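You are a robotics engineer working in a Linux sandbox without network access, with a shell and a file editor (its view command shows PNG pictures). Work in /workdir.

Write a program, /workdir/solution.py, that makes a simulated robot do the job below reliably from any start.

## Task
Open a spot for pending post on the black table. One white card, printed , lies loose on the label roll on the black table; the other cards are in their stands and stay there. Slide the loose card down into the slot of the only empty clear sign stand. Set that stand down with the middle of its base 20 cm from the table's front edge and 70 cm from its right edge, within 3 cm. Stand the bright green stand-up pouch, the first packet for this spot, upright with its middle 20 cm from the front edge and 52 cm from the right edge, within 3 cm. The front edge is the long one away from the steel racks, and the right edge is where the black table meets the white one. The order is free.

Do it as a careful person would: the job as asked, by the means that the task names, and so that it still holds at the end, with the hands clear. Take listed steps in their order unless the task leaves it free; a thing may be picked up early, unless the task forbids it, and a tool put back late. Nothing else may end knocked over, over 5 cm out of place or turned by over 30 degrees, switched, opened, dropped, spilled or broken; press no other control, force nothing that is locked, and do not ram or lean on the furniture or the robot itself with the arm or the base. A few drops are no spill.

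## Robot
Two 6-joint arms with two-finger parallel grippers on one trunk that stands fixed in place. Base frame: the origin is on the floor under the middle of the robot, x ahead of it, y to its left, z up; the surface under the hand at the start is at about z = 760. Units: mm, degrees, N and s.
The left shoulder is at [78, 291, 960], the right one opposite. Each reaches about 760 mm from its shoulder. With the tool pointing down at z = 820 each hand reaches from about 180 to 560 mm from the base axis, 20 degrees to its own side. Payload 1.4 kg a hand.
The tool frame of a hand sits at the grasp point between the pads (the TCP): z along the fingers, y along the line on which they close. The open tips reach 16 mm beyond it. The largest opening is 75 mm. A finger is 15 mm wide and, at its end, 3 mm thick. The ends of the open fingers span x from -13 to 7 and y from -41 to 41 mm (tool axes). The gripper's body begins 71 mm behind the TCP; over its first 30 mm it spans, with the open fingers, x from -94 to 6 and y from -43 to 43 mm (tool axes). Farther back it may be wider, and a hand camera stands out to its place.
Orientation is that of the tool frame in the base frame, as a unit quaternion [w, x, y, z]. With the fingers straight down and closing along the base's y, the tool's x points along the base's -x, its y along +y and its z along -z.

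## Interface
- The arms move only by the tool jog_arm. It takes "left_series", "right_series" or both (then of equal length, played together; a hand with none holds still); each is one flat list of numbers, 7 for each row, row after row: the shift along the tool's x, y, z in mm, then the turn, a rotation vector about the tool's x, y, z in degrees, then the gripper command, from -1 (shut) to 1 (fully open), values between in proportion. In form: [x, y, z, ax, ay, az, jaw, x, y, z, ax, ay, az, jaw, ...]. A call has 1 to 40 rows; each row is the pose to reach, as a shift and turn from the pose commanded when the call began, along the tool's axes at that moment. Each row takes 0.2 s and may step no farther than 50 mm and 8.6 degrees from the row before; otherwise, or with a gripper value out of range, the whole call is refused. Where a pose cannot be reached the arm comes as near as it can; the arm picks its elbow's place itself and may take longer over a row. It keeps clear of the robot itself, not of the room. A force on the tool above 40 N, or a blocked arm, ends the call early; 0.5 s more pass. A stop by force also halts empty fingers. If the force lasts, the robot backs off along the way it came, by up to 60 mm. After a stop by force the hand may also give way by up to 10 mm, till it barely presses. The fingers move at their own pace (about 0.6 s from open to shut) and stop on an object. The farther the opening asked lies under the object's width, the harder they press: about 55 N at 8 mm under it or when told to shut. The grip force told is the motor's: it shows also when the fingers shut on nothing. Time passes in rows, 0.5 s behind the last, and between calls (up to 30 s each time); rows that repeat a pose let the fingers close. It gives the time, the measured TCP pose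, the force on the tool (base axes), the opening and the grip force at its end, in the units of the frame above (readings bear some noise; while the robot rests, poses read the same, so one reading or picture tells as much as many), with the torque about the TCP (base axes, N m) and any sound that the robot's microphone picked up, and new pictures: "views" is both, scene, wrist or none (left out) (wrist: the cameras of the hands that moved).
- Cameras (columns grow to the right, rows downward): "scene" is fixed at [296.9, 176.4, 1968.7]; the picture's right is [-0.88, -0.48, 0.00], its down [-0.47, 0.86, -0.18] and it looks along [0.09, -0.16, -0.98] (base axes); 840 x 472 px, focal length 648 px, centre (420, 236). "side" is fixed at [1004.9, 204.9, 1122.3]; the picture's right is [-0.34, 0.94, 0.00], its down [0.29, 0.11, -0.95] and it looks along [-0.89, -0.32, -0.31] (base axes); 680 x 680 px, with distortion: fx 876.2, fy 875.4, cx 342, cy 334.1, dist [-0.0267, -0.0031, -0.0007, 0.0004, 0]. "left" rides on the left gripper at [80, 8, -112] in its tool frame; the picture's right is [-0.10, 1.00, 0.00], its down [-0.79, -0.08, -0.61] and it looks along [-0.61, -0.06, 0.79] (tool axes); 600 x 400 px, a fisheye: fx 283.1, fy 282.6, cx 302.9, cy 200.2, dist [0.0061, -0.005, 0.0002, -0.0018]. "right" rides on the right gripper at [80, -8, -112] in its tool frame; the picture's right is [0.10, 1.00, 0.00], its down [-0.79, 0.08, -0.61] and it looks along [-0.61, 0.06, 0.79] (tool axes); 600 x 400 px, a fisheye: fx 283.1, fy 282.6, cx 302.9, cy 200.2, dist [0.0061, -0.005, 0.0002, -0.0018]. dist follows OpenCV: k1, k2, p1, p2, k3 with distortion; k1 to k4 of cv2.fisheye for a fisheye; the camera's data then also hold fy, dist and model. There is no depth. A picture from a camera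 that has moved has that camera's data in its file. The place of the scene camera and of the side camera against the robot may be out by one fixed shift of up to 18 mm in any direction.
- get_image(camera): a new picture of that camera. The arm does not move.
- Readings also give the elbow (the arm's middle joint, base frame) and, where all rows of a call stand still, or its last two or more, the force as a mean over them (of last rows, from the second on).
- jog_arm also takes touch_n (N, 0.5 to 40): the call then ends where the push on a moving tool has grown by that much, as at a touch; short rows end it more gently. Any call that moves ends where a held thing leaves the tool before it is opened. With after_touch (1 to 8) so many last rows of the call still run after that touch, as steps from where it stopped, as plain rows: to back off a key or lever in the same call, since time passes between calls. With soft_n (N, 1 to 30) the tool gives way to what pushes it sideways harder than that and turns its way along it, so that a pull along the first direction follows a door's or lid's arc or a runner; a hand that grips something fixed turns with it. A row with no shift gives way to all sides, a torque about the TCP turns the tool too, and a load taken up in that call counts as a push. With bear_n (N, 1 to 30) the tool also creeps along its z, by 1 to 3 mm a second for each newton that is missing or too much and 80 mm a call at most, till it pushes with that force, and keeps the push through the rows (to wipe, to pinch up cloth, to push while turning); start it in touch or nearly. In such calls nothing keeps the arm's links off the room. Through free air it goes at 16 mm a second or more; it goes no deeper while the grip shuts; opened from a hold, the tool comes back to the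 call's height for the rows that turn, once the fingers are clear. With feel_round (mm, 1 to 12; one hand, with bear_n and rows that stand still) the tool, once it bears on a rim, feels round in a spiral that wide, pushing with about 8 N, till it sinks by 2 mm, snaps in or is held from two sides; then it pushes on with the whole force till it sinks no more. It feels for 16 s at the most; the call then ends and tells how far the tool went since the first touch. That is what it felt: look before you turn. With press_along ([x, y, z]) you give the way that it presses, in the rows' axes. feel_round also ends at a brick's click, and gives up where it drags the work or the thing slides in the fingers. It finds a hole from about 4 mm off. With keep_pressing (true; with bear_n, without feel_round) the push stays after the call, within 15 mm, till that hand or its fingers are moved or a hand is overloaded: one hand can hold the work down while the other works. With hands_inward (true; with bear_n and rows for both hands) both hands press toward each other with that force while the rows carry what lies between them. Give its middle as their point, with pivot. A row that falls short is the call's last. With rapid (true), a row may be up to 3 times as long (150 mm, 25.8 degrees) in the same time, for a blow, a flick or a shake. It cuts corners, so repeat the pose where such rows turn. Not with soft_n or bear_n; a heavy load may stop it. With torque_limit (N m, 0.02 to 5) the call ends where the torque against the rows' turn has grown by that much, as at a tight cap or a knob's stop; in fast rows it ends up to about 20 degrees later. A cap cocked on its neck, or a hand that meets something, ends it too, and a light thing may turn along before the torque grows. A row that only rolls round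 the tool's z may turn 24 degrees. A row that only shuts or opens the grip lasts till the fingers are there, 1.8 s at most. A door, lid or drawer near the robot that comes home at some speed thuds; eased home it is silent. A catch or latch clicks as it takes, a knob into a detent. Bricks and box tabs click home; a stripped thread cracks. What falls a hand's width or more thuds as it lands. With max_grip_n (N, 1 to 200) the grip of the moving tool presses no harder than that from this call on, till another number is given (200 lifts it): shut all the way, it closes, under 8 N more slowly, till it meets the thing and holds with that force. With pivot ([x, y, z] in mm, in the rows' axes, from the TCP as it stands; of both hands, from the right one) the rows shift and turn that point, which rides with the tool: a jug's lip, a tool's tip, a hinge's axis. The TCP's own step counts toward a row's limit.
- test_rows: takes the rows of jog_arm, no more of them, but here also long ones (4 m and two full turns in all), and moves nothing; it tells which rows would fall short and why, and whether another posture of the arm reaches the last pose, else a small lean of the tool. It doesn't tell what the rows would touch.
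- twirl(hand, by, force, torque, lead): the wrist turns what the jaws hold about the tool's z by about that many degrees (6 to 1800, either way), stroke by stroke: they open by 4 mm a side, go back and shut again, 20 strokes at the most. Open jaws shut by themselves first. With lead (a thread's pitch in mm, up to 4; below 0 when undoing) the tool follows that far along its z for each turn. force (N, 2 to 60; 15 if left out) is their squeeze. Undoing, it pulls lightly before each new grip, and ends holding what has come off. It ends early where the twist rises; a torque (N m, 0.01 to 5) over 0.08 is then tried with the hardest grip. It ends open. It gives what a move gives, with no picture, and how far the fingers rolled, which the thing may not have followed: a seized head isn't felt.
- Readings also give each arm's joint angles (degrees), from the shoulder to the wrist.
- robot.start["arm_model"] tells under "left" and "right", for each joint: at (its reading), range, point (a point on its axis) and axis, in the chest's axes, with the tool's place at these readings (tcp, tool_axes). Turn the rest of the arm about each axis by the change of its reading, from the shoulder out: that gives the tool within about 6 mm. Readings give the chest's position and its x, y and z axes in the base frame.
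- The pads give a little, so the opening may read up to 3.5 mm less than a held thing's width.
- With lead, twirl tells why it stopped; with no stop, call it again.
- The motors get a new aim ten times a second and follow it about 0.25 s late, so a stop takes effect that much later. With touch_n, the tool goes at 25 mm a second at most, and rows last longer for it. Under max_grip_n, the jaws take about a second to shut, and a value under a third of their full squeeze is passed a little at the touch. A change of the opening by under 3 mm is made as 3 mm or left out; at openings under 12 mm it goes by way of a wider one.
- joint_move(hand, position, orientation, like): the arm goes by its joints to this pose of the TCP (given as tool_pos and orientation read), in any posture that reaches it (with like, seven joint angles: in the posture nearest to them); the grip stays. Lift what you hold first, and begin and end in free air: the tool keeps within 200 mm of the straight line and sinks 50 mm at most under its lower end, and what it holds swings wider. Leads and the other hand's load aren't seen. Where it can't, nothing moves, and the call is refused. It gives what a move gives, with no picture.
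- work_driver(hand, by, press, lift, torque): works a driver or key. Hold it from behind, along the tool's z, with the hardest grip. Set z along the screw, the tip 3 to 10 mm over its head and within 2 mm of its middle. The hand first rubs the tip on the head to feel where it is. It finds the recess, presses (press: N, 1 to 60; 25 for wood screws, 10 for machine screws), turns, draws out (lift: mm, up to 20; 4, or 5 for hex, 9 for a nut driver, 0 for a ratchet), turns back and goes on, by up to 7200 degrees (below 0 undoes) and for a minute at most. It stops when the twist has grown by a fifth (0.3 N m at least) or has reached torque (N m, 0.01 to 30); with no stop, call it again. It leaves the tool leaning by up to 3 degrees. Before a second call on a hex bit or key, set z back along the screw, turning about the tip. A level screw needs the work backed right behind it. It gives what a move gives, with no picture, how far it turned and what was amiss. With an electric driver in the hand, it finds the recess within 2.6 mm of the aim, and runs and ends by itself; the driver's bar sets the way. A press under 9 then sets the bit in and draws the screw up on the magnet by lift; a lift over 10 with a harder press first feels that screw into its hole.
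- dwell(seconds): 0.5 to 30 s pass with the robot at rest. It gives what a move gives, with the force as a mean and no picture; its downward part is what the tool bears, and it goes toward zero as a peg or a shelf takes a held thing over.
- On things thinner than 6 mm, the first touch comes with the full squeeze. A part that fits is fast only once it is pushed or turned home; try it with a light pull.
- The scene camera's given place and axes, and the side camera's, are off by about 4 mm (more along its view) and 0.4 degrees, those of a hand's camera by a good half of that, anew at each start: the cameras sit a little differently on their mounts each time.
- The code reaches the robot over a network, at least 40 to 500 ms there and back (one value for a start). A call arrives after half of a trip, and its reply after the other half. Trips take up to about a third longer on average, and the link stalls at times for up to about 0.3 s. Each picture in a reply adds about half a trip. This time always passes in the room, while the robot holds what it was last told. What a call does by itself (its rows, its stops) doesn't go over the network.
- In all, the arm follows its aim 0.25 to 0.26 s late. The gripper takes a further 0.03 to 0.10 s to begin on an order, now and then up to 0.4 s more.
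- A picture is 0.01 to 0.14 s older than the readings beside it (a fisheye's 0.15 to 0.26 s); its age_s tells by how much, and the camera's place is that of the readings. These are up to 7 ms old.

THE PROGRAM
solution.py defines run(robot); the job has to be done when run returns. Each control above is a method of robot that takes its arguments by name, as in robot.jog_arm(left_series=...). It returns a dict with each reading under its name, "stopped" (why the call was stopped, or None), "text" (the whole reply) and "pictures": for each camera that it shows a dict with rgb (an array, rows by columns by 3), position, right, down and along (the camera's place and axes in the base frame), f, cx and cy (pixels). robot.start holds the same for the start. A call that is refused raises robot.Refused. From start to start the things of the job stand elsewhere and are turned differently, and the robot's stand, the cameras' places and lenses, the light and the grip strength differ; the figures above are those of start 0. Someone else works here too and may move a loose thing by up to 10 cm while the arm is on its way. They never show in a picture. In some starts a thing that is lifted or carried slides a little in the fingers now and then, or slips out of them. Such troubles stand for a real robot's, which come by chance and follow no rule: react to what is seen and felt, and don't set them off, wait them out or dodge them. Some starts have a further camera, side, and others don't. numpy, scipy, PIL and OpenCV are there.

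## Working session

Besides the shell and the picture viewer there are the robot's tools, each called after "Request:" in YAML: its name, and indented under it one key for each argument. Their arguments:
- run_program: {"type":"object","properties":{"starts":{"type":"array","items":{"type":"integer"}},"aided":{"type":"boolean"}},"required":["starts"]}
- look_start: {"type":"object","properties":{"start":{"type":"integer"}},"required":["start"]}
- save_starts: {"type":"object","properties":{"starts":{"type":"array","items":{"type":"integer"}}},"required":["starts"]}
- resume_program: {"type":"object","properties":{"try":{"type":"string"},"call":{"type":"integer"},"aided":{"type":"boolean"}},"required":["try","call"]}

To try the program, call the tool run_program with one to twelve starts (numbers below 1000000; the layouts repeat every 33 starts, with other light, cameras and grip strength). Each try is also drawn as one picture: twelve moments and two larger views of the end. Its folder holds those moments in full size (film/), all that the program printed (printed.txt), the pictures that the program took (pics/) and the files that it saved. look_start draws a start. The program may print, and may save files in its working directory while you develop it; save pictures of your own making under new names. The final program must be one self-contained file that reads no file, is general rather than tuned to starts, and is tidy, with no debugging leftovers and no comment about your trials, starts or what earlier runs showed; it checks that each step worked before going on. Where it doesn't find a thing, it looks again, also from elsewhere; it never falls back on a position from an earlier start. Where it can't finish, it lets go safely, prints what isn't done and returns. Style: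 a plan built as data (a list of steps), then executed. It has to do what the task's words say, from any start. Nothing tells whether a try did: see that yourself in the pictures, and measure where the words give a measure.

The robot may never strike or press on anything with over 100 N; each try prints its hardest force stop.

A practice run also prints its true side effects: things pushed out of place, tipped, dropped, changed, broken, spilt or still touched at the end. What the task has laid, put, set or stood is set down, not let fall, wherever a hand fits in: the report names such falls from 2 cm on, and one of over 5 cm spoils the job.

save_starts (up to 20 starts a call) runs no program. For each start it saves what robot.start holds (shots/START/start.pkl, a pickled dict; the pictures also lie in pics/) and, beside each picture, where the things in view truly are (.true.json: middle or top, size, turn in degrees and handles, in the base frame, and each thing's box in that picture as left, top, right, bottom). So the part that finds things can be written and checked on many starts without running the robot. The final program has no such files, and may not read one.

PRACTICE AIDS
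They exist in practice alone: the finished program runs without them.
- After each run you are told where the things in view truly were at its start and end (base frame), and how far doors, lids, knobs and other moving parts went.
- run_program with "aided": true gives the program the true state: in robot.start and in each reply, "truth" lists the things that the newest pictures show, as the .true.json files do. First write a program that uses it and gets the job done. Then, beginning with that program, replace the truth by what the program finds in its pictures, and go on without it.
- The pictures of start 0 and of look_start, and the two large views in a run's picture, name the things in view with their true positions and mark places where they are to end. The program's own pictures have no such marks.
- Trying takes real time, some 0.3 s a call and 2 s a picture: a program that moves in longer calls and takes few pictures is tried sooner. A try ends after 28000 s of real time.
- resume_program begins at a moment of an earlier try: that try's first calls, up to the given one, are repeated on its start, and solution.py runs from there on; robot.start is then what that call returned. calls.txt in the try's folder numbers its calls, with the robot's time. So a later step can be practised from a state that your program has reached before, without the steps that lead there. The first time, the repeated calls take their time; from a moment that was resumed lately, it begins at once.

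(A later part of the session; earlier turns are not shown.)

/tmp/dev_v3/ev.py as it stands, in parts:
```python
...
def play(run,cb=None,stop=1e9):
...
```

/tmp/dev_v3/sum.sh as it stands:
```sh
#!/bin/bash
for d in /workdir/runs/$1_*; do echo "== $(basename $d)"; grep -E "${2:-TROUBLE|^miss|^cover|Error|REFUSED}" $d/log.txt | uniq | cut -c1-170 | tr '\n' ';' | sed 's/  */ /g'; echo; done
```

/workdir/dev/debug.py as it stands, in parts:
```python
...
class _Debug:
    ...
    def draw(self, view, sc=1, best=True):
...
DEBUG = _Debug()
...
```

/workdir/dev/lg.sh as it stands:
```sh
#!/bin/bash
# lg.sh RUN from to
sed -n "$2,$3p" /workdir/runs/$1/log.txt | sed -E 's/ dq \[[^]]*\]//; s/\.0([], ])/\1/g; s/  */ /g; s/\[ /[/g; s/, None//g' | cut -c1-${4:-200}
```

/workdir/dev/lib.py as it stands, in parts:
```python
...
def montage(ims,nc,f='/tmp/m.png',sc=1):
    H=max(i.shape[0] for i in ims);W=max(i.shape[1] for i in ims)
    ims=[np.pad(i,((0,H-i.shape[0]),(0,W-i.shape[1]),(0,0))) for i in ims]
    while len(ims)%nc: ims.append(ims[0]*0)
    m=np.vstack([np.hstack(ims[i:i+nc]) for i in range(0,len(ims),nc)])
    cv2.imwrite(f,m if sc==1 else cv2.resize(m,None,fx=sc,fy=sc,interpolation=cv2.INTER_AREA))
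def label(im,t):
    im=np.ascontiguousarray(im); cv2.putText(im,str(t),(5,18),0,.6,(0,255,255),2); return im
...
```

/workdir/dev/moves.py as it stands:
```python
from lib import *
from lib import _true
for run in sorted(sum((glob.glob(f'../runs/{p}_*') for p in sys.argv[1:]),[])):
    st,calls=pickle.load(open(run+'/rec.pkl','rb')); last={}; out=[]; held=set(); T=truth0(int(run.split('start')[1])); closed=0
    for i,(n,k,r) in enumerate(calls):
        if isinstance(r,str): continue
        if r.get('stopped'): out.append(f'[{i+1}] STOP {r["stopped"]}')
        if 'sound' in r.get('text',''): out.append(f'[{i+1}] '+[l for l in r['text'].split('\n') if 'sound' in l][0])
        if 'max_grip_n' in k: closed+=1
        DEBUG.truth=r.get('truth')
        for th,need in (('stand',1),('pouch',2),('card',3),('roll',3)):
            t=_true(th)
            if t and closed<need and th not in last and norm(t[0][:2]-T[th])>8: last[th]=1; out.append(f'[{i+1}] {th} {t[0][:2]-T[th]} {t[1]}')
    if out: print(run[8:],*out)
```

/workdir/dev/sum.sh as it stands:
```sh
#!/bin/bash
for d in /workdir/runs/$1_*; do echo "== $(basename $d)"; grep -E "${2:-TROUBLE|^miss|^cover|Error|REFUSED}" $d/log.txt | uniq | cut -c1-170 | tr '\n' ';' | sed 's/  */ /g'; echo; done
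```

Request:
run_program:
  starts: [10,17,21,22,23,24,25,26,27,28,29,30]
  aided: true

```text
start 10: the program ran to its end; ended at 126 s after 83 calls; force stops 0; side effects: none; picture: runs/013_start10/film.png
truly, at the start (base frame, mm): status card middle [560.0, -120.0, 828.0], turned 90.0 degrees; pending sign stand slot top [560.0, 27.0, 767.0], turned 90.0 degrees; pending sign stand middle [478.0, 27.0, 786.0], turned 90.0 degrees; black table middle [779.0, 530.0, 380.0], turned -90.0 degrees; green stand-up pouch middle [416.0, -115.0, 830.0], turned -90.0 degrees; label roll middle [550.0, -120.0, 793.0], turned -90.0 degrees; small kraft pending parcel middle [655.0, -440.0, 795.0], turned -88.0 degrees
truly, at the end (base frame, mm): status card middle [601.0, 157.0, 793.0], turned 90.0 degrees; pending sign stand slot top [622.0, 157.0, 767.0], turned 90.0 degrees; pending sign stand middle [540.0, 158.0, 786.0], turned 90.0 degrees; black table middle [779.0, 530.0, 380.0], turned -90.0 degrees; green stand-up pouch middle [529.0, -24.0, 828.0]
Done.

start 17: the program ran to its end; ended at 211 s after 107 calls; force stops 0; side effects: none; picture: runs/013_start17/film.png
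truly, at the start (base frame, mm): status card middle [560.0, -70.0, 828.0], turned 90.0 degrees; pending sign stand slot top [607.0, 90.0, 767.0], turned 90.0 degrees; pending sign stand middle [525.0, 90.0, 786.0], turned 90.0 degrees; black table middle [779.0, 580.0, 380.0], turned -90.0 degrees; green stand-up pouch middle [449.0, -127.0, 830.0], turned -90.0 degrees; label roll middle [550.0, -70.0, 793.0], turned -90.0 degrees
truly, at the end (base frame, mm): status card middle [596.0, 216.0, 793.0], turned 91.0 degrees; pending sign stand slot top [617.0, 216.0, 767.0], turned 91.0 degrees; pending sign stand middle [535.0, 214.0, 786.0], turned 91.0 degrees; black table middle [779.0, 580.0, 380.0], turned -90.0 degrees; green stand-up pouch middle [526.0, 30.0, 828.0]
Done.

start 21: the program ran to its end; ended at 122 s after 86 calls; force stops 0; side effects: none; picture: runs/013_start21/film.png
truly, at the start (base frame, mm): status card middle [460.0, -120.0, 828.0], turned 90.0 degrees; pending sign stand slot top [422.0, 45.0, 767.0], turned 90.0 degrees; pending sign stand middle [340.0, 45.0, 786.0], turned 90.0 degrees; black table middle [679.0, 530.0, 380.0], turned -90.0 degrees; green stand-up pouch middle [293.0, -134.0, 830.0], turned -90.0 degrees; label roll middle [450.0, -120.0, 793.0], turned -90.0 degrees; small kraft pending parcel middle [555.0, -440.0, 795.0], turned -88.0 degrees; dented exception parcel middle [592.0, -615.0, 791.0], turned -95.0 degrees
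truly, at the end (base frame, mm): status card middle [501.0, 157.0, 793.0], turned 90.0 degrees; pending sign stand slot top [522.0, 156.0, 767.0], turned 90.0 degrees; pending sign stand middle [440.0, 156.0, 786.0], turned 90.0 degrees; black table middle [679.0, 530.0, 380.0], turned -90.0 degrees; green stand-up pouch middle [427.0, -21.0, 828.0]; small kraft pending parcel middle [555.0, -440.0, 795.0], turned -88.0 degrees
Done.

start 22: the program ran to its end; ended at 127 s after 89 calls; force stops 0; side effects: none; picture: runs/013_start22/film.png
truly, at the start (base frame, mm): status card middle [560.0, -170.0, 828.0], turned 90.0 degrees; pending sign stand slot top [550.0, 5.0, 767.0], turned 90.0 degrees; pending sign stand middle [468.0, 5.0, 786.0], turned 90.0 degrees; black table middle [779.0, 480.0, 380.0], turned -90.0 degrees; green stand-up pouch middle [466.0, -265.0, 830.0], turned -90.0 degrees; label roll middle [550.0, -170.0, 793.0], turned -90.0 degrees
truly, at the end (base frame, mm): status card middle [596.0, 112.0, 793.0], turned 93.0 degrees; pending sign stand slot top [617.0, 113.0, 767.0], turned 93.0 degrees; pending sign stand middle [535.0, 109.0, 786.0], turned 93.0 degrees; black table middle [779.0, 480.0, 380.0], turned -90.0 degrees; green stand-up pouch middle [543.0, -83.0, 828.0]
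Done.

start 23: the program ran to its end; ended at 143 s after 83 calls; force stops 0; side effects: none; picture: runs/013_start23/film.png
truly, at the start (base frame, mm): status card middle [510.0, -120.0, 828.0], turned 90.0 degrees; pending sign stand slot top [563.0, 36.0, 767.0], turned 90.0 degrees; pending sign stand middle [481.0, 36.0, 786.0], turned 90.0 degrees; black table middle [729.0, 530.0, 380.0], turned -90.0 degrees; green stand-up pouch middle [424.0, -206.0, 830.0], turned -90.0 degrees; label roll middle [500.0, -120.0, 793.0], turned -90.0 degrees; small kraft pending parcel middle [605.0, -440.0, 795.0], turned -88.0 degrees
truly, at the end (base frame, mm): status card middle [550.0, 157.0, 793.0], turned 91.0 degrees; pending sign stand slot top [572.0, 157.0, 767.0], turned 91.0 degrees; pending sign stand middle [490.0, 156.0, 786.0], turned 91.0 degrees; black table middle [729.0, 530.0, 380.0], turned -90.0 degrees; green stand-up pouch middle [486.0, -35.0, 828.0]; small kraft pending parcel middle [605.0, -440.0, 795.0], turned -88.0 degrees
Done.

start 24: the program ran to its end; ended at 160 s after 80 calls; force stops 0; side effects: none; picture: runs/013_start24/film.png
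truly, at the start (base frame, mm): status card middle [510.0, -120.0, 828.0], turned 90.0 degrees; pending sign stand slot top [458.0, 20.0, 767.0], turned 90.0 degrees; pending sign stand middle [376.0, 20.0, 786.0], turned 90.0 degrees; black table middle [729.0, 530.0, 380.0], turned -90.0 degrees; green stand-up pouch middle [362.0, -212.0, 830.0], turned -90.0 degrees; label roll middle [500.0, -120.0, 793.0], turned -90.0 degrees
truly, at the end (base frame, mm): status card middle [552.0, 159.0, 793.0], turned 90.0 degrees; pending sign stand slot top [574.0, 158.0, 767.0], turned 90.0 degrees; pending sign stand middle [492.0, 158.0, 786.0], turned 90.0 degrees; black table middle [729.0, 530.0, 380.0], turned -90.0 degrees; green stand-up pouch middle [488.0, -20.0, 828.0]
Done.

start 25: the program ran to its end; ended at 147 s after 80 calls; force stops 0; side effects: none; picture: runs/013_start25/film.png
truly, at the start (base frame, mm): status card middle [560.0, -170.0, 828.0], turned 90.0 degrees; pending sign stand slot top [572.0, 3.0, 767.0], turned 90.0 degrees; pending sign stand middle [490.0, 3.0, 786.0], turned 90.0 degrees; black table middle [779.0, 480.0, 380.0], turned -90.0 degrees; green stand-up pouch middle [438.0, -205.0, 830.0], turned -90.0 degrees; label roll middle [550.0, -170.0, 793.0], turned -90.0 degrees
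truly, at the end (base frame, mm): status card middle [601.0, 103.0, 793.0], turned 90.0 degrees; pending sign stand slot top [622.0, 103.0, 767.0], turned 90.0 degrees; pending sign stand middle [540.0, 103.0, 786.0], turned 90.0 degrees; black table middle [779.0, 480.0, 380.0], turned -90.0 degrees; green stand-up pouch middle [533.0, -78.0, 828.0]
Done.

start 26: the program ran to its end; ended at 130 s after 80 calls; force stops 0; side effects: none; picture: runs/013_start26/film.png
truly, at the start (base frame, mm): status card middle [460.0, -120.0, 828.0], turned 90.0 degrees; pending sign stand slot top [426.0, 31.0, 767.0], turned 90.0 degrees; pending sign stand middle [344.0, 31.0, 786.0], turned 90.0 degrees; black table middle [679.0, 530.0, 380.0], turned -90.0 degrees; green stand-up pouch middle [295.0, -218.0, 830.0], turned -90.0 degrees; label roll middle [450.0, -120.0, 793.0], turned -90.0 degrees; small kraft pending parcel middle [555.0, -440.0, 795.0], turned -88.0 degrees; status card middle [738.0, -85.0, 793.0], turned -90.0 degrees
truly, at the end (base frame, mm): status card middle [501.0, 158.0, 793.0], turned 90.0 degrees; pending sign stand slot top [522.0, 158.0, 767.0], turned 90.0 degrees; pending sign stand middle [440.0, 159.0, 786.0], turned 90.0 degrees; black table middle [679.0, 530.0, 380.0], turned -90.0 degrees; green stand-up pouch middle [431.0, -27.0, 828.0]; small kraft pending parcel middle [555.0, -440.0, 795.0], turned -88.0 degrees; label roll middle [453.0, -122.0, 793.0], turned -91.0 degrees
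Done.

start 27: the program ran to its end; ended at 128 s after 80 calls; force stops 0; side effects: none; picture: runs/013_start27/film.png
truly, at the start (base frame, mm): status card middle [560.0, -120.0, 828.0], turned 90.0 degrees; pending sign stand slot top [510.0, 54.0, 767.0], turned 90.0 degrees; pending sign stand middle [428.0, 54.0, 786.0], turned 90.0 degrees; black table middle [779.0, 530.0, 380.0], turned -90.0 degrees; green stand-up pouch middle [404.0, -156.0, 830.0], turned -90.0 degrees; label roll middle [550.0, -120.0, 793.0], turned -90.0 degrees; small kraft pending parcel middle [655.0, -440.0, 795.0], turned -88.0 degrees
truly, at the end (base frame, mm): status card middle [600.0, 156.0, 793.0], turned 90.0 degrees; pending sign stand slot top [621.0, 155.0, 767.0], turned 90.0 degrees; pending sign stand middle [539.0, 156.0, 786.0], turned 90.0 degrees; black table middle [779.0, 530.0, 380.0], turned -90.0 degrees; green stand-up pouch middle [532.0, -32.0, 828.0]
Done.

start 28: the program ran to its end; ended at 148 s after 80 calls; force stops 0; side effects: none; picture: runs/013_start28/film.png
truly, at the start (base frame, mm): status card middle [510.0, -120.0, 828.0], turned 90.0 degrees; pending sign stand slot top [533.0, 54.0, 767.0], turned 90.0 degrees; pending sign stand middle [451.0, 54.0, 786.0], turned 90.0 degrees; black table middle [729.0, 530.0, 380.0], turned -90.0 degrees; green stand-up pouch middle [397.0, -180.0, 830.0], turned -90.0 degrees; small kraft pending parcel middle [605.0, -440.0, 795.0], turned -88.0 degrees; label roll middle [500.0, -120.0, 793.0], turned -90.0 degrees; dented exception parcel middle [642.0, -615.0, 791.0], turned -95.0 degrees
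truly, at the end (base frame, mm): status card middle [553.0, 156.0, 793.0], turned 90.0 degrees; pending sign stand slot top [575.0, 156.0, 767.0], turned 90.0 degrees; pending sign stand middle [492.0, 156.0, 786.0], turned 90.0 degrees; black table middle [729.0, 530.0, 380.0], turned -90.0 degrees; green stand-up pouch middle [485.0, -19.0, 828.0]
Done.

start 29: the program ran to its end; ended at 127 s after 80 calls; force stops 0; side effects: none; picture: runs/013_start29/film.png
truly, at the start (base frame, mm): status card middle [510.0, -120.0, 828.0], turned 90.0 degrees; pending sign stand slot top [528.0, 54.0, 767.0], turned 90.0 degrees; pending sign stand middle [446.0, 54.0, 786.0], turned 90.0 degrees; black table middle [729.0, 530.0, 380.0], turned -90.0 degrees; green stand-up pouch middle [397.0, -200.0, 830.0], turned -90.0 degrees; label roll middle [500.0, -120.0, 793.0], turned -90.0 degrees; small kraft pending parcel middle [605.0, -440.0, 795.0], turned -88.0 degrees; dented exception parcel middle [642.0, -615.0, 791.0], turned -95.0 degrees
truly, at the end (base frame, mm): status card middle [554.0, 156.0, 793.0], turned 90.0 degrees; pending sign stand slot top [575.0, 155.0, 767.0], turned 90.0 degrees; pending sign stand middle [493.0, 155.0, 786.0], turned 90.0 degrees; black table middle [729.0, 530.0, 380.0], turned -90.0 degrees; green stand-up pouch middle [483.0, -20.0, 828.0]; small kraft pending parcel middle [605.0, -440.0, 795.0], turned -88.0 degrees
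Done.

start 30: the program ran to its end; ended at 144 s after 80 calls; force stops 0; side effects: none; picture: runs/013_start30/film.png
truly, at the start (base frame, mm): status card middle [510.0, -120.0, 828.0], turned 90.0 degrees; pending sign stand slot top [497.0, 54.0, 767.0], turned 90.0 degrees; pending sign stand middle [415.0, 54.0, 786.0], turned 90.0 degrees; black table middle [729.0, 530.0, 380.0], turned -90.0 degrees; green stand-up pouch middle [397.0, -217.0, 830.0], turned -90.0 degrees; label roll middle [500.0, -120.0, 793.0], turned -90.0 degrees; small kraft pending parcel middle [605.0, -440.0, 795.0], turned -88.0 degrees; dented exception parcel middle [642.0, -615.0, 791.0], turned -95.0 degrees
truly, at the end (base frame, mm): status card middle [553.0, 152.0, 793.0], turned 90.0 degrees; pending sign stand slot top [574.0, 153.0, 767.0], turned 90.0 degrees; pending sign stand middle [492.0, 154.0, 786.0], turned 90.0 degrees; black table middle [729.0, 530.0, 380.0], turned -90.0 degrees; green stand-up pouch middle [484.0, -29.0, 828.0]; small kraft pending parcel middle [605.0, -440.0, 795.0], turned -88.0 degrees
Done.
```

```bash
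cd /workdir/dev && ./sum.sh 013 'TROUBLE|^pinch|Error|REFUSED' | paste - -; python3 moves.py 013
```

```text
== 013_start10	pinch [(array([ 42., -10.]), 9, 0)];pinch [(array([ 41.5, -10. ]), 9, 0)];
== 013_start17	pinch [(array([ 41.5, -10. ]), 12, 0)];
== 013_start21	pinch [(array([50., 10.]), 17, 0)];
== 013_start22	pinch [(array([ 34.5, -10. ]), 10, 0)];pinch [(array([ 40.5, -10. ]), 5, 0)];
== 013_start23	pinch [(array([43.5, 0. ]), 7, 0)];
== 013_start24	pinch [(array([ 34.5, -10. ]), 22, 0)];pinch [(array([ 41., -10.]), 16, 0)];
== 013_start25	pinch [(array([ 41.5, -10. ]), 8, 0)];
== 013_start26	pinch [(array([42., 0.]), 14, 0)];pinch [(array([43., 0.]), 13, 0)];
== 013_start27	pinch [(array([43.5, 0. ]), 7, 0)];
== 013_start28	pinch [(array([ 41.5, -10. ]), 12, 0)];
== 013_start29	pinch [(array([ 41.5, -10. ]), 14, 0)];
== 013_start30	pinch [(array([ 41.5, -10. ]), 6, 0)];pinch [(array([ 41., -10.]), 7, 0)];
013_start17 [9] stand [77. -3.] 90.0
013_start21 [9] stand [60. -7.] 90.0
```

```bash
cd /workdir/dev; cp -r /workdir/dev /tmp/dev_v4; for s in 22 23; do n=$(grep -n 'STEP stand the pouch' ../runs/013_start$s/log.txt | head -1 | cut -d: -f1); ./lg.sh 013_start$s $((n+7)) $((n+42)) 130 | grep -v -E 'roll|card|table|^\[|see [a-z]+ stand'; echo; done; grep -E '^(rel|miss|cover)' ../runs/013_start17/log.txt | uniq | sed 's/  */ /g'
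```

```text
see right pouch 0.92 n1.5 [477.2 -261.7 760. ] -0.27 ([466, -265, 830], -90, 0)
 r t 43.00 n 7 at [473.1 -261.9 852.9] err [1. -0.1 0.6] F [-1.5, 1.5, 1.7] gap 58.40 0.10 
 grip r t 46.90 [472.6 -261.5 852.4] 10.90 7.50 
 grip r t 47.70 [472.6 -261.2 852.4] 10.90 7.60 
 r t 49.30 n 5 at [467.5 -261.4 868.4] err [-5.1 -0.2 -10.1] F [0.1, 0.1, -4.5] gap 10.80 7.80 
see right pouch 0.95 n0.9 [468.7 -263.3 775.1] 0.43 ([460, -266, 841])
see scene pouch 0.78 n2.4 [470.3 -273.2 777.2] 1.12 ([460, -266, 841])
route 14.77 [[477, -262, -0], [457, -262, -0], [457, -85, -1], [560, -85, -1]]
 r t 55.30 n 22 at [551.7 -79.2 870.7] err [-3.3 2.3 -8. ] F [-14.1, -6.6, -3.9] gap 10.80 7.70 
see right pouch 0.95 n1.5 [555.6 -82.6 777.7] -0.29 ([546, -77, 841])
see left pouch 0.93 n1.3 [560.3 -82.5 773.8] -5.00 ([546, -77, 841])
 r t 58.20 n 6 at [545.2 -83.9 853.3] err [2.5 -0.9 0.1] F [13, 5.3, 0.5] gap 10.80 7.30 
 grip r t 60.20 [544.9 -82. 852.5] 58.10 0.00 
 r t 62.60 n 9 at [509.2 -78.6 933. ] err [0.6 -0.5 -1.2] F [-0.5, -1.6, -2.3] gap 58.10 0.10 
see right pouch 0.95 n1.8 [558.4 -87.9 760. ] 0.57 ([543, -83, 828])
 r t 67.40 n 20 at [224.9 -437.8 1030.1] err [-0.1 2.2 0.2] F [3.2, -0.9, 2.4] gap 15.10 0.00 
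see scene pouch 0.95 n2.2 [560.1 -94.2 760. ] 0.99 ([543, -83, 828])
miss pouch [3.65 -3.13]
miss pouch [3.65 -3.13]

see right pouch 0.91 n1 [428.2 -213.1 760. ] 1.12 ([424, -206, 830], -90, 0)
 r t 49.50 n 7 at [424.2 -212.8 853.4] err [1. 0.2 1. ] F [-1, -0.8, 1.3] gap 57.40 0.00 
 grip r t 53.70 [423.9 -213. 852.2] 12.20 7.40 
 grip r t 54.80 [423.9 -212.8 852.2] 12.20 7.10 
 r t 56.50 n 5 at [418.7 -214.2 869.9] err [-5.2 -1.3 -8.3] F [-0.5, 0.3, -5.4] gap 10.40 10.90 
see right pouch 1.00 n0.8 [419.3 -214.1 777.2] -0.08 ([418, -206, 844])
see scene pouch 0.65 n0.7 [418.4 -214.1 776.5] -0.78 ([418, -206, 844])
route 11.92 [[428, -213, 1], [408, -213, 1], [408, -32, -1], [501, -32, -1]]
 r t 63.40 n 23 at [496.4 -33.8 873. ] err [-1.6 -1.8 -5.8] F [-11, -7.1, -3.7] gap 10.40 10.90 
see right pouch 0.94 n1.1 [498.2 -33.8 780.1] -0.85 ([493, -27, 847])
see left pouch 0.92 n1.4 [498.6 -35.7 778.9] -1.36 ([493, -27, 847])
 r t 66.60 n 6 at [493.1 -38.3 849.9] err [-1.4 -0.5 -1.2] F [5.2, 3.5, 0.8] gap 10.40 10.40 
 grip r t 67.80 [493.6 -37.9 850.2] 58.30 0.00 
 r t 70.40 n 9 at [463.7 -40.2 931.4] err [1.3 -0.6 -1.6] F [0.2, -0.4, -2.8] gap 58.30 0.00 
see right pouch 0.92 n1.3 [496.2 -39.4 760. ] -0.81 ([486, -35, 828])
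 r t 75.80 n 21 at [223.5 -437.8 1030.2] err [-1.4 2.1 0.3] F [4.1, -2.1, 2.2] gap 16.50 0.00 
see scene pouch 0.78 n1.9 [495. -40.6 760. ] 0.57 ([486, -35, 828])
miss pouch [-4.54 -3.5 ]
miss pouch [-4.54 -3.5 ]

miss stand [ -14.49 -119.15]
miss stand [-1.44 0.58]
miss pouch [ -91.74 -158.94]
miss pouch [-19.9 11.51]
miss pouch [-10.35 0.01]
rel [-28.32 35.11 8.39 -3.35 0.05 -10.71] tip [-20.71 45.45 -0.27 -0.27 0.07 -10.8 ]
rel [ -6.99 33.01 9.17 -3.18 -0.52 -12.03] tip [-19.52 43.91 -0.3 -0.32 0.09 -10.82]
rel [ 9.75 34.15 1.71 -2.72 -0.6 -12.18] tip [-19.38 43.69 -0.34 -0.34 0.1 -10.66]
rel [ 8.98 43.61 1.81 -1.71 -0.66 -12.41] tip [-19.54 43.73 -0.38 -0.37 0.12 -10.61]
rel [ 8.75 43.56 1.77 -1.28 -0.57 -12.57] tip [-19.49 43.87 -0.41 -0.38 0.12 -10.61]
rel [ 9.4 43.34 1.96 -1.15 -0.69 -12.55] tip [-19.48 43.97 -0.43 -0.4 0.14 -10.66]
rel [24.52 43.98 2.22 0.2 -0.29 0.17] tip [-19.05 43.57 -0.39 -0.39 0.17 -10.5 ]
cover 24.52 2.22 2.97 5.67
rel [50.52 44.5 2.14 0.26 0.05 -0.44] tip [-18.77 43.52 -0.39 -0.39 0.19 -10.49]
cover 50.52 2.14 0.75 4.98
rel [56.79 44.2 1.58 0.04 -0. 0.14] tip [ 236.25 -203.59 -961.73 -36.92 -104.3 -106.85]
cover 56.79 1.58 3.68 6.19
miss stand [-5.56 6.44]
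miss pouch [-11.85 -0.76]
```

Request:
run_program:
  starts: [31,32,33,37,40,101,202,303,404,505,606,707]
  aided: true

```text
start 31: the program ran to its end; ended at 162 s after 102 calls; force stops 0; side effects: none; picture: runs/014_start31/film.png
truly, at the start (base frame, mm): status card middle [510.0, -170.0, 828.0], turned 90.0 degrees; pending sign stand slot top [487.0, -12.0, 767.0], turned 90.0 degrees; pending sign stand middle [405.0, -12.0, 786.0], turned 90.0 degrees; black table middle [729.0, 480.0, 380.0], turned -90.0 degrees; green stand-up pouch middle [391.0, -192.0, 830.0], turned -90.0 degrees; label roll middle [500.0, -170.0, 793.0], turned -90.0 degrees
truly, at the end (base frame, mm): status card middle [555.0, 109.0, 793.0], turned 90.0 degrees; pending sign stand slot top [577.0, 108.0, 767.0], turned 90.0 degrees; pending sign stand middle [494.0, 107.0, 786.0], turned 90.0 degrees; black table middle [729.0, 480.0, 380.0], turned -90.0 degrees; green stand-up pouch middle [484.0, -73.0, 828.0]
Done.

start 32: the program ran to its end; ended at 132 s after 82 calls; force stops 0; side effects: none; picture: runs/014_start32/film.png
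truly, at the start (base frame, mm): status card middle [560.0, -70.0, 828.0], turned 90.0 degrees; pending sign stand slot top [553.0, 109.0, 767.0], turned 90.0 degrees; pending sign stand middle [471.0, 109.0, 786.0], turned 90.0 degrees; black table middle [779.0, 580.0, 380.0], turned -90.0 degrees; green stand-up pouch middle [436.0, -158.0, 830.0], turned -90.0 degrees; label roll middle [550.0, -70.0, 793.0], turned -90.0 degrees; small kraft pending parcel middle [655.0, -390.0, 795.0], turned -88.0 degrees
truly, at the end (base frame, mm): status card middle [599.0, 211.0, 793.0], turned 90.0 degrees; pending sign stand slot top [621.0, 210.0, 767.0], turned 90.0 degrees; pending sign stand middle [538.0, 210.0, 786.0], turned 90.0 degrees; black table middle [779.0, 580.0, 380.0], turned -90.0 degrees; green stand-up pouch middle [526.0, 24.0, 828.0]
Done.

start 33: the program ran to its end; ended at 151 s after 83 calls; force stops 0; side effects: none; picture: runs/014_start33/film.png
truly, at the start (base frame, mm): status card middle [510.0, -120.0, 828.0], turned 90.0 degrees; pending sign stand slot top [495.0, 58.0, 767.0], turned 90.0 degrees; pending sign stand middle [413.0, 58.0, 786.0], turned 90.0 degrees; black table middle [729.0, 530.0, 380.0], turned -90.0 degrees; green stand-up pouch middle [391.0, -104.0, 830.0], turned -90.0 degrees; small kraft pending parcel middle [605.0, -440.0, 795.0], turned -88.0 degrees; label roll middle [500.0, -120.0, 793.0], turned -90.0 degrees; dented exception parcel middle [642.0, -615.0, 791.0], turned -95.0 degrees
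truly, at the end (base frame, mm): status card middle [550.0, 158.0, 793.0], turned 90.0 degrees; pending sign stand slot top [572.0, 158.0, 767.0], turned 90.0 degrees; pending sign stand middle [489.0, 158.0, 786.0], turned 90.0 degrees; black table middle [729.0, 530.0, 380.0], turned -90.0 degrees; green stand-up pouch middle [487.0, -28.0, 828.0]; small kraft pending parcel middle [605.0, -440.0, 795.0], turned -88.0 degrees
Done.

start 37: the program ran to its end; ended at 144 s after 85 calls; force stops 0; side effects: none; picture: runs/014_start37/film.png
truly, at the start (base frame, mm): status card middle [560.0, -70.0, 828.0], turned 90.0 degrees; pending sign stand slot top [571.0, 75.0, 767.0], turned 90.0 degrees; pending sign stand middle [489.0, 75.0, 786.0], turned 90.0 degrees; black table middle [779.0, 580.0, 380.0], turned -90.0 degrees; green stand-up pouch middle [441.0, -77.0, 830.0], turned -90.0 degrees; label roll middle [550.0, -70.0, 793.0], turned -90.0 degrees
truly, at the end (base frame, mm): status card middle [610.0, 208.0, 793.0], turned 90.0 degrees; pending sign stand slot top [631.0, 207.0, 767.0], turned 90.0 degrees; pending sign stand middle [549.0, 207.0, 786.0], turned 90.0 degrees; black table middle [779.0, 580.0, 380.0], turned -90.0 degrees; green stand-up pouch middle [533.0, 30.0, 828.0]
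Done.

start 40: the program ran to its end; ended at 172 s after 85 calls; force stops 0; side effects: none; picture: runs/014_start40/film.png
truly, at the start (base frame, mm): status card middle [510.0, -120.0, 828.0], turned 90.0 degrees; pending sign stand slot top [522.0, 27.0, 767.0], turned 90.0 degrees; pending sign stand middle [440.0, 27.0, 786.0], turned 90.0 degrees; black table middle [729.0, 530.0, 380.0], turned -90.0 degrees; green stand-up pouch middle [390.0, -193.0, 830.0], turned -90.0 degrees; label roll middle [500.0, -120.0, 793.0], turned -90.0 degrees; small kraft pending parcel middle [605.0, -440.0, 795.0], turned -88.0 degrees; dented exception parcel middle [642.0, -615.0, 791.0], turned -95.0 degrees
truly, at the end (base frame, mm): status card middle [550.0, 157.0, 793.0], turned 89.0 degrees; pending sign stand slot top [571.0, 157.0, 767.0], turned 89.0 degrees; pending sign stand middle [489.0, 158.0, 786.0], turned 89.0 degrees; black table middle [729.0, 530.0, 380.0], turned -90.0 degrees; green stand-up pouch middle [482.0, -28.0, 828.0]; small kraft pending parcel middle [605.0, -440.0, 795.0], turned -88.0 degrees
Done.

start 101: the program ran to its end; ended at 125 s after 80 calls; force stops 0; side effects: none; picture: runs/014_start101/film.png
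truly, at the start (base frame, mm): status card middle [560.0, -120.0, 828.0], turned 90.0 degrees; pending sign stand slot top [551.0, 59.0, 767.0], turned 90.0 degrees; pending sign stand middle [469.0, 59.0, 786.0], turned 90.0 degrees; black table middle [779.0, 530.0, 380.0], turned -90.0 degrees; green stand-up pouch middle [425.0, -124.0, 830.0], turned -90.0 degrees; label roll middle [550.0, -120.0, 793.0], turned -90.0 degrees
truly, at the end (base frame, mm): status card middle [606.0, 155.0, 793.0], turned 89.0 degrees; pending sign stand slot top [627.0, 154.0, 767.0], turned 89.0 degrees; pending sign stand middle [545.0, 155.0, 786.0], turned 89.0 degrees; black table middle [779.0, 530.0, 380.0], turned -90.0 degrees; green stand-up pouch middle [532.0, -21.0, 828.0]
Done.

start 202: the program ran to its end; ended at 123 s after 80 calls; force stops 0; side effects: none; picture: runs/014_start202/film.png
truly, at the start (base frame, mm): status card middle [560.0, -70.0, 828.0], turned 90.0 degrees; pending sign stand slot top [571.0, 75.0, 767.0], turned 90.0 degrees; pending sign stand middle [489.0, 75.0, 786.0], turned 90.0 degrees; black table middle [779.0, 580.0, 380.0], turned -90.0 degrees; green stand-up pouch middle [441.0, -77.0, 830.0], turned -90.0 degrees; label roll middle [550.0, -70.0, 793.0], turned -90.0 degrees; small kraft pending parcel middle [655.0, -390.0, 795.0], turned -88.0 degrees
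truly, at the end (base frame, mm): status card middle [606.0, 205.0, 793.0], turned 89.0 degrees; pending sign stand slot top [627.0, 205.0, 767.0], turned 89.0 degrees; pending sign stand middle [545.0, 206.0, 786.0], turned 89.0 degrees; black table middle [779.0, 580.0, 380.0], turned -90.0 degrees; green stand-up pouch middle [532.0, 32.0, 828.0]
Done.

start 303: the program ran to its end; ended at 143 s after 80 calls; force stops 0; side effects: none; picture: runs/014_start303/film.png
truly, at the start (base frame, mm): status card middle [510.0, -120.0, 828.0], turned 90.0 degrees; pending sign stand slot top [476.0, 41.0, 767.0], turned 90.0 degrees; pending sign stand middle [394.0, 41.0, 786.0], turned 90.0 degrees; black table middle [729.0, 530.0, 380.0], turned -90.0 degrees; green stand-up pouch middle [396.0, -154.0, 830.0], turned -90.0 degrees; label roll middle [500.0, -120.0, 793.0], turned -90.0 degrees; small kraft pending parcel middle [605.0, -440.0, 795.0], turned -88.0 degrees; dented exception parcel middle [642.0, -615.0, 791.0], turned -95.0 degrees
truly, at the end (base frame, mm): status card middle [554.0, 155.0, 793.0], turned 89.0 degrees; pending sign stand slot top [575.0, 155.0, 767.0], turned 89.0 degrees; pending sign stand middle [493.0, 156.0, 786.0], turned 89.0 degrees; black table middle [729.0, 530.0, 380.0], turned -90.0 degrees; green stand-up pouch middle [482.0, -18.0, 828.0]; small kraft pending parcel middle [605.0, -440.0, 795.0], turned -88.0 degrees
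Done.

start 404: the program ran to its end; ended at 159 s after 80 calls; force stops 0; side effects: none; picture: runs/014_start404/film.png
truly, at the start (base frame, mm): status card middle [560.0, -120.0, 828.0], turned 90.0 degrees; pending sign stand slot top [573.0, 26.0, 767.0], turned 90.0 degrees; pending sign stand middle [491.0, 26.0, 786.0], turned 90.0 degrees; black table middle [779.0, 530.0, 380.0], turned -90.0 degrees; green stand-up pouch middle [429.0, -155.0, 830.0], turned -90.0 degrees; label roll middle [550.0, -120.0, 793.0], turned -90.0 degrees
truly, at the end (base frame, mm): status card middle [602.0, 156.0, 793.0], turned 90.0 degrees; pending sign stand slot top [624.0, 156.0, 767.0], turned 90.0 degrees; pending sign stand middle [541.0, 157.0, 786.0], turned 90.0 degrees; black table middle [779.0, 530.0, 380.0], turned -90.0 degrees; green stand-up pouch middle [533.0, -23.0, 828.0]
Done.

start 505: the program ran to its end; ended at 140 s after 74 calls; force stops 0; side effects: none; picture: runs/014_start505/film.png
truly, at the start (base frame, mm): status card middle [560.0, -120.0, 828.0], turned 90.0 degrees; pending sign stand slot top [560.0, 27.0, 767.0], turned 90.0 degrees; pending sign stand middle [478.0, 27.0, 786.0], turned 90.0 degrees; black table middle [779.0, 530.0, 380.0], turned -90.0 degrees; green stand-up pouch middle [416.0, -115.0, 830.0], turned -90.0 degrees; label roll middle [550.0, -120.0, 793.0], turned -90.0 degrees
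truly, at the end (base frame, mm): status card middle [560.0, -120.0, 828.0], turned 90.0 degrees; pending sign stand slot top [531.0, 158.0, 767.0], turned 90.0 degrees; pending sign stand middle [448.0, 158.0, 786.0], turned 90.0 degrees; black table middle [779.0, 530.0, 380.0], turned -90.0 degrees; green stand-up pouch middle [451.0, -31.0, 828.0]
Trouble: no clear way to pinch the card
Trouble: no clear way to pinch the card
Trouble: no clear way to pinch the card
Not done: slide the card into the stand

start 606: the program ran to its end; ended at 144 s after 81 calls; force stops 0; side effects: none; picture: runs/014_start606/film.png
truly, at the start (base frame, mm): status card middle [460.0, -120.0, 828.0], turned 90.0 degrees; pending sign stand slot top [423.0, 51.0, 767.0], turned 90.0 degrees; pending sign stand middle [341.0, 51.0, 786.0], turned 90.0 degrees; black table middle [679.0, 530.0, 380.0], turned -90.0 degrees; green stand-up pouch middle [279.0, -195.0, 830.0], turned -90.0 degrees; label roll middle [450.0, -120.0, 793.0], turned -90.0 degrees; small kraft pending parcel middle [555.0, -440.0, 795.0], turned -88.0 degrees
truly, at the end (base frame, mm): status card middle [501.0, 160.0, 793.0], turned 90.0 degrees; pending sign stand slot top [523.0, 160.0, 767.0], turned 90.0 degrees; pending sign stand middle [440.0, 159.0, 786.0], turned 90.0 degrees; black table middle [679.0, 530.0, 380.0], turned -90.0 degrees; green stand-up pouch middle [430.0, -19.0, 828.0]; small kraft pending parcel middle [555.0, -440.0, 795.0], turned -88.0 degrees
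Done.

start 707: the program ran to its end; ended at 204 s after 118 calls; force stops 0; side effects: none; picture: runs/014_start707/film.png
truly, at the start (base frame, mm): status card middle [510.0, -170.0, 828.0], turned 90.0 degrees; pending sign stand slot top [460.0, -15.0, 767.0], turned 90.0 degrees; pending sign stand middle [378.0, -15.0, 786.0], turned 90.0 degrees; black table middle [729.0, 480.0, 380.0], turned -90.0 degrees; green stand-up pouch middle [335.0, -231.0, 830.0], turned -90.0 degrees; label roll middle [500.0, -170.0, 793.0], turned -90.0 degrees; small kraft pending parcel middle [605.0, -490.0, 795.0], turned -88.0 degrees
truly, at the end (base frame, mm): status card middle [552.0, 109.0, 793.0], turned 91.0 degrees; pending sign stand slot top [573.0, 109.0, 767.0], turned 91.0 degrees; pending sign stand middle [491.0, 108.0, 786.0], turned 91.0 degrees; black table middle [729.0, 480.0, 380.0], turned -90.0 degrees; green stand-up pouch middle [476.0, -75.0, 828.0]
Trouble: the pouch is not in the hand
Trouble: the right arm stopped: it fell short of its path
Done.
```

```bash
cd /workdir/dev && ./sum.sh 014 'TROUBLE|Error|REFUSED' | paste - - | grep ';'; python3 moves.py 014
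```

```text
== 014_start505	TROUBLE no clear way to pinch the card @ insert_card take_card way_to_card;
== 014_start707	TROUBLE the pouch is not in the hand @ place check_held;TROUBLE the right arm stopped: it fell short of its path @ place line follow;
014_start37 [9] stand [ 73. -46.] 90.0
014_start40 [9] stand [-69.   8.] 90.0
```

```bash
cd /workdir/dev; grep table ../runs/014_start505/log.txt | head -5 | cut -c1-100;  n=$(grep -n 'STEP stand the pouch' ../runs/014_start707/log.txt | head -1 | cut -d: -f1); ./lg.sh 014_start707 $((n+7)) $((n+62)) 250 | grep -v -E 'roll|card|table|see [a-z]+ stand'; cat > t18.py <<'E'
from ev import *
DEBUG.keep=True; ims=[]
def cb(B,i,v,thing,sc,T):
    if thing=='table': ims.append(label(DEBUG.draw(v),i))
play(sys.argv[1],cb,8); montage(ims,2)
E
rm -f /tmp/m.png; python3 t18.py 014_start505
```

```text
STEP find the table and the things
see right table 0.90 n0.7 [ 262.7 -538.1  760. ] 1.10 ([779.0, 530.0, 380.0], -90.0, 0)
see scene table 0.14 n0.3 [ 261.7 -540.9  760. ] 0.72 ([779.0, 530.0, 380.0], -90.0, 0)
see scene table 0.15 n0.1 [ 257.6 -538.5  760. ] 0.32 ([779.0, 530.0, 380.0], -90.0, 0)
see scene table 0.17 n0.7 [ 276.5 -546.6  760. ] 2.09 ([779.0, 530.0, 380.0], -90.0, 0)
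see right pouch 0.94 n1.8 [332.3 -230.8 760. ] 3.66 ([335, -231, 830], -90, 0)
 r t 49.00 n 7 at [329. -230. 849.8] err [-0.9 1.1 -0.4] F [-0.4, 1, 3.1] gap 58.20 0.00 
 grip r t 53.30 [328.8 -230.5 848.6] 12.80 7.90 
 grip r t 54.20 [328.8 -230.5 848.6] 12.80 7.80 
 r t 56.00 n 5 at [323.7 -231.6 867.9] err [-5.1 -1.1 -6.6] F [0, -0.4, -4.8] gap 12.80 7.70 
[36] right
see right pouch 0.98 n0.7 [326.8 -232.6 779.2] 4.46 ([328, -232, 845])
[37] scene
see scene pouch 0.68 n1.4 [325.5 -231.6 778.2] 5.84 ([328, -232, 845])
route 18.00 [[332, -231, 4], [332, -231, 4], [332, -70, 1], [483, -70, 1]]
 r t 62.80 n 24 at [469.8 -70. 875.1] err [-8.1 -0.7 0.2] F [-12.4, -7.2, -2.2] gap 5.90 9.50 
[39] right
see right pouch 0.00 n0.6 [472.7 -71.8 786.2] 0.70 ([454, -81, 830])
TROUBLE the pouch is not in the hand @ place check_held
 r t 65.30 n 6 at [468.7 -66.5 855.8] err [0.9 4.5 8.9] F [5.8, 3, 3.3] gap 5.70 9.70 
 grip r t 66.60 [467.4 -67.5 856. ] 58.20 0.00 
 r t 69.10 n 9 at [451.5 -67.7 930.3] err [-0.4 3.1 -3.2] F [-3.5, -2, -3.9] gap 58.20 0.00 
 r t 73.70 n 19 at [225. -440.1 1030. ] err [-0. -0.1 -0. ] F [1.4, 0.6, 0.8] gap 15.10 0.00 
[44] scene
see scene pouch 0.96 n2.6 [433.6 -98.7 760. ] 1.25 ([437, -102, 828])
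miss pouch [-52.05 -32.08]
 r t 78.80 n 17 at [412.9 -101.4 946.1] err [-1.1 -2.3 -0.6] F [-8.2, -5.5, -3.2] gap 57.50 0.10 
[46] right
see right pouch 0.94 n2.1 [435.6 -99.2 760. ] 0.20 ([437, -102, 828])
 r t 80.60 n 3 at [420.1 -100.7 927.4] err [0.5 -1.3 0.4] F [-1.8, 0, 2.2] gap 57.50 0.10 
[48] right
see right pouch 0.88 n1.3 [436.5 -98.7 760. ] -0.05 ([437, -102, 828])
 r t 83.70 n 7 at [434.4 -97.4 850.4] err [0.3 1.3 0.2] F [-3.6, -1.3, 1.2] gap 57.50 0.00 
 grip r t 87.60 [434.1 -98.5 848. ] 13.00 7.40 
 grip r t 89.00 [434.2 -98.5 848. ] 10.30 11.60 
 grip r t 90.00 [434.2 -98.5 848. ] 10.30 11.70 
 r t 92.10 n 4 at [431.4 -101.1 866.4] err [-2.8 -2.6 -7.6] F [-0.4, 0.5, -4.6] gap 10.50 8.70 
[54] right
see right pouch 1.00 n0.9 [426.4 -100.4 771.7] 0.33 ([434, -106, 835])
[55] scene
see scene pouch 0.69 n1.2 [422.9 -100.6 765.3] 3.90 ([434, -106, 835])
route 0.33 [[437, -99, -0], [486, -67, 1]]
 r t 95.50 n 6 at [482.5 -55.3 885.9] err [-3.2 1.4 -0.3] F [8, 5.4, 1.2] gap 6.70 10.50 
[57] right
see right pouch 0.87 n2.3 [471.6 -66.5 779.2] -0.92 ([480, -67, 837])
[58] left
see left pouch 1.00 n3.4 [456.9 -77.9 765.6] -10.91 ([481, -67, 838])
 r t 98.80 n 5 at [457.2 -61.2 870.2] err [-5.8 -4.5 -8.3] F [5.5, 3.5, -1.3] gap 6.70 10.90 
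```

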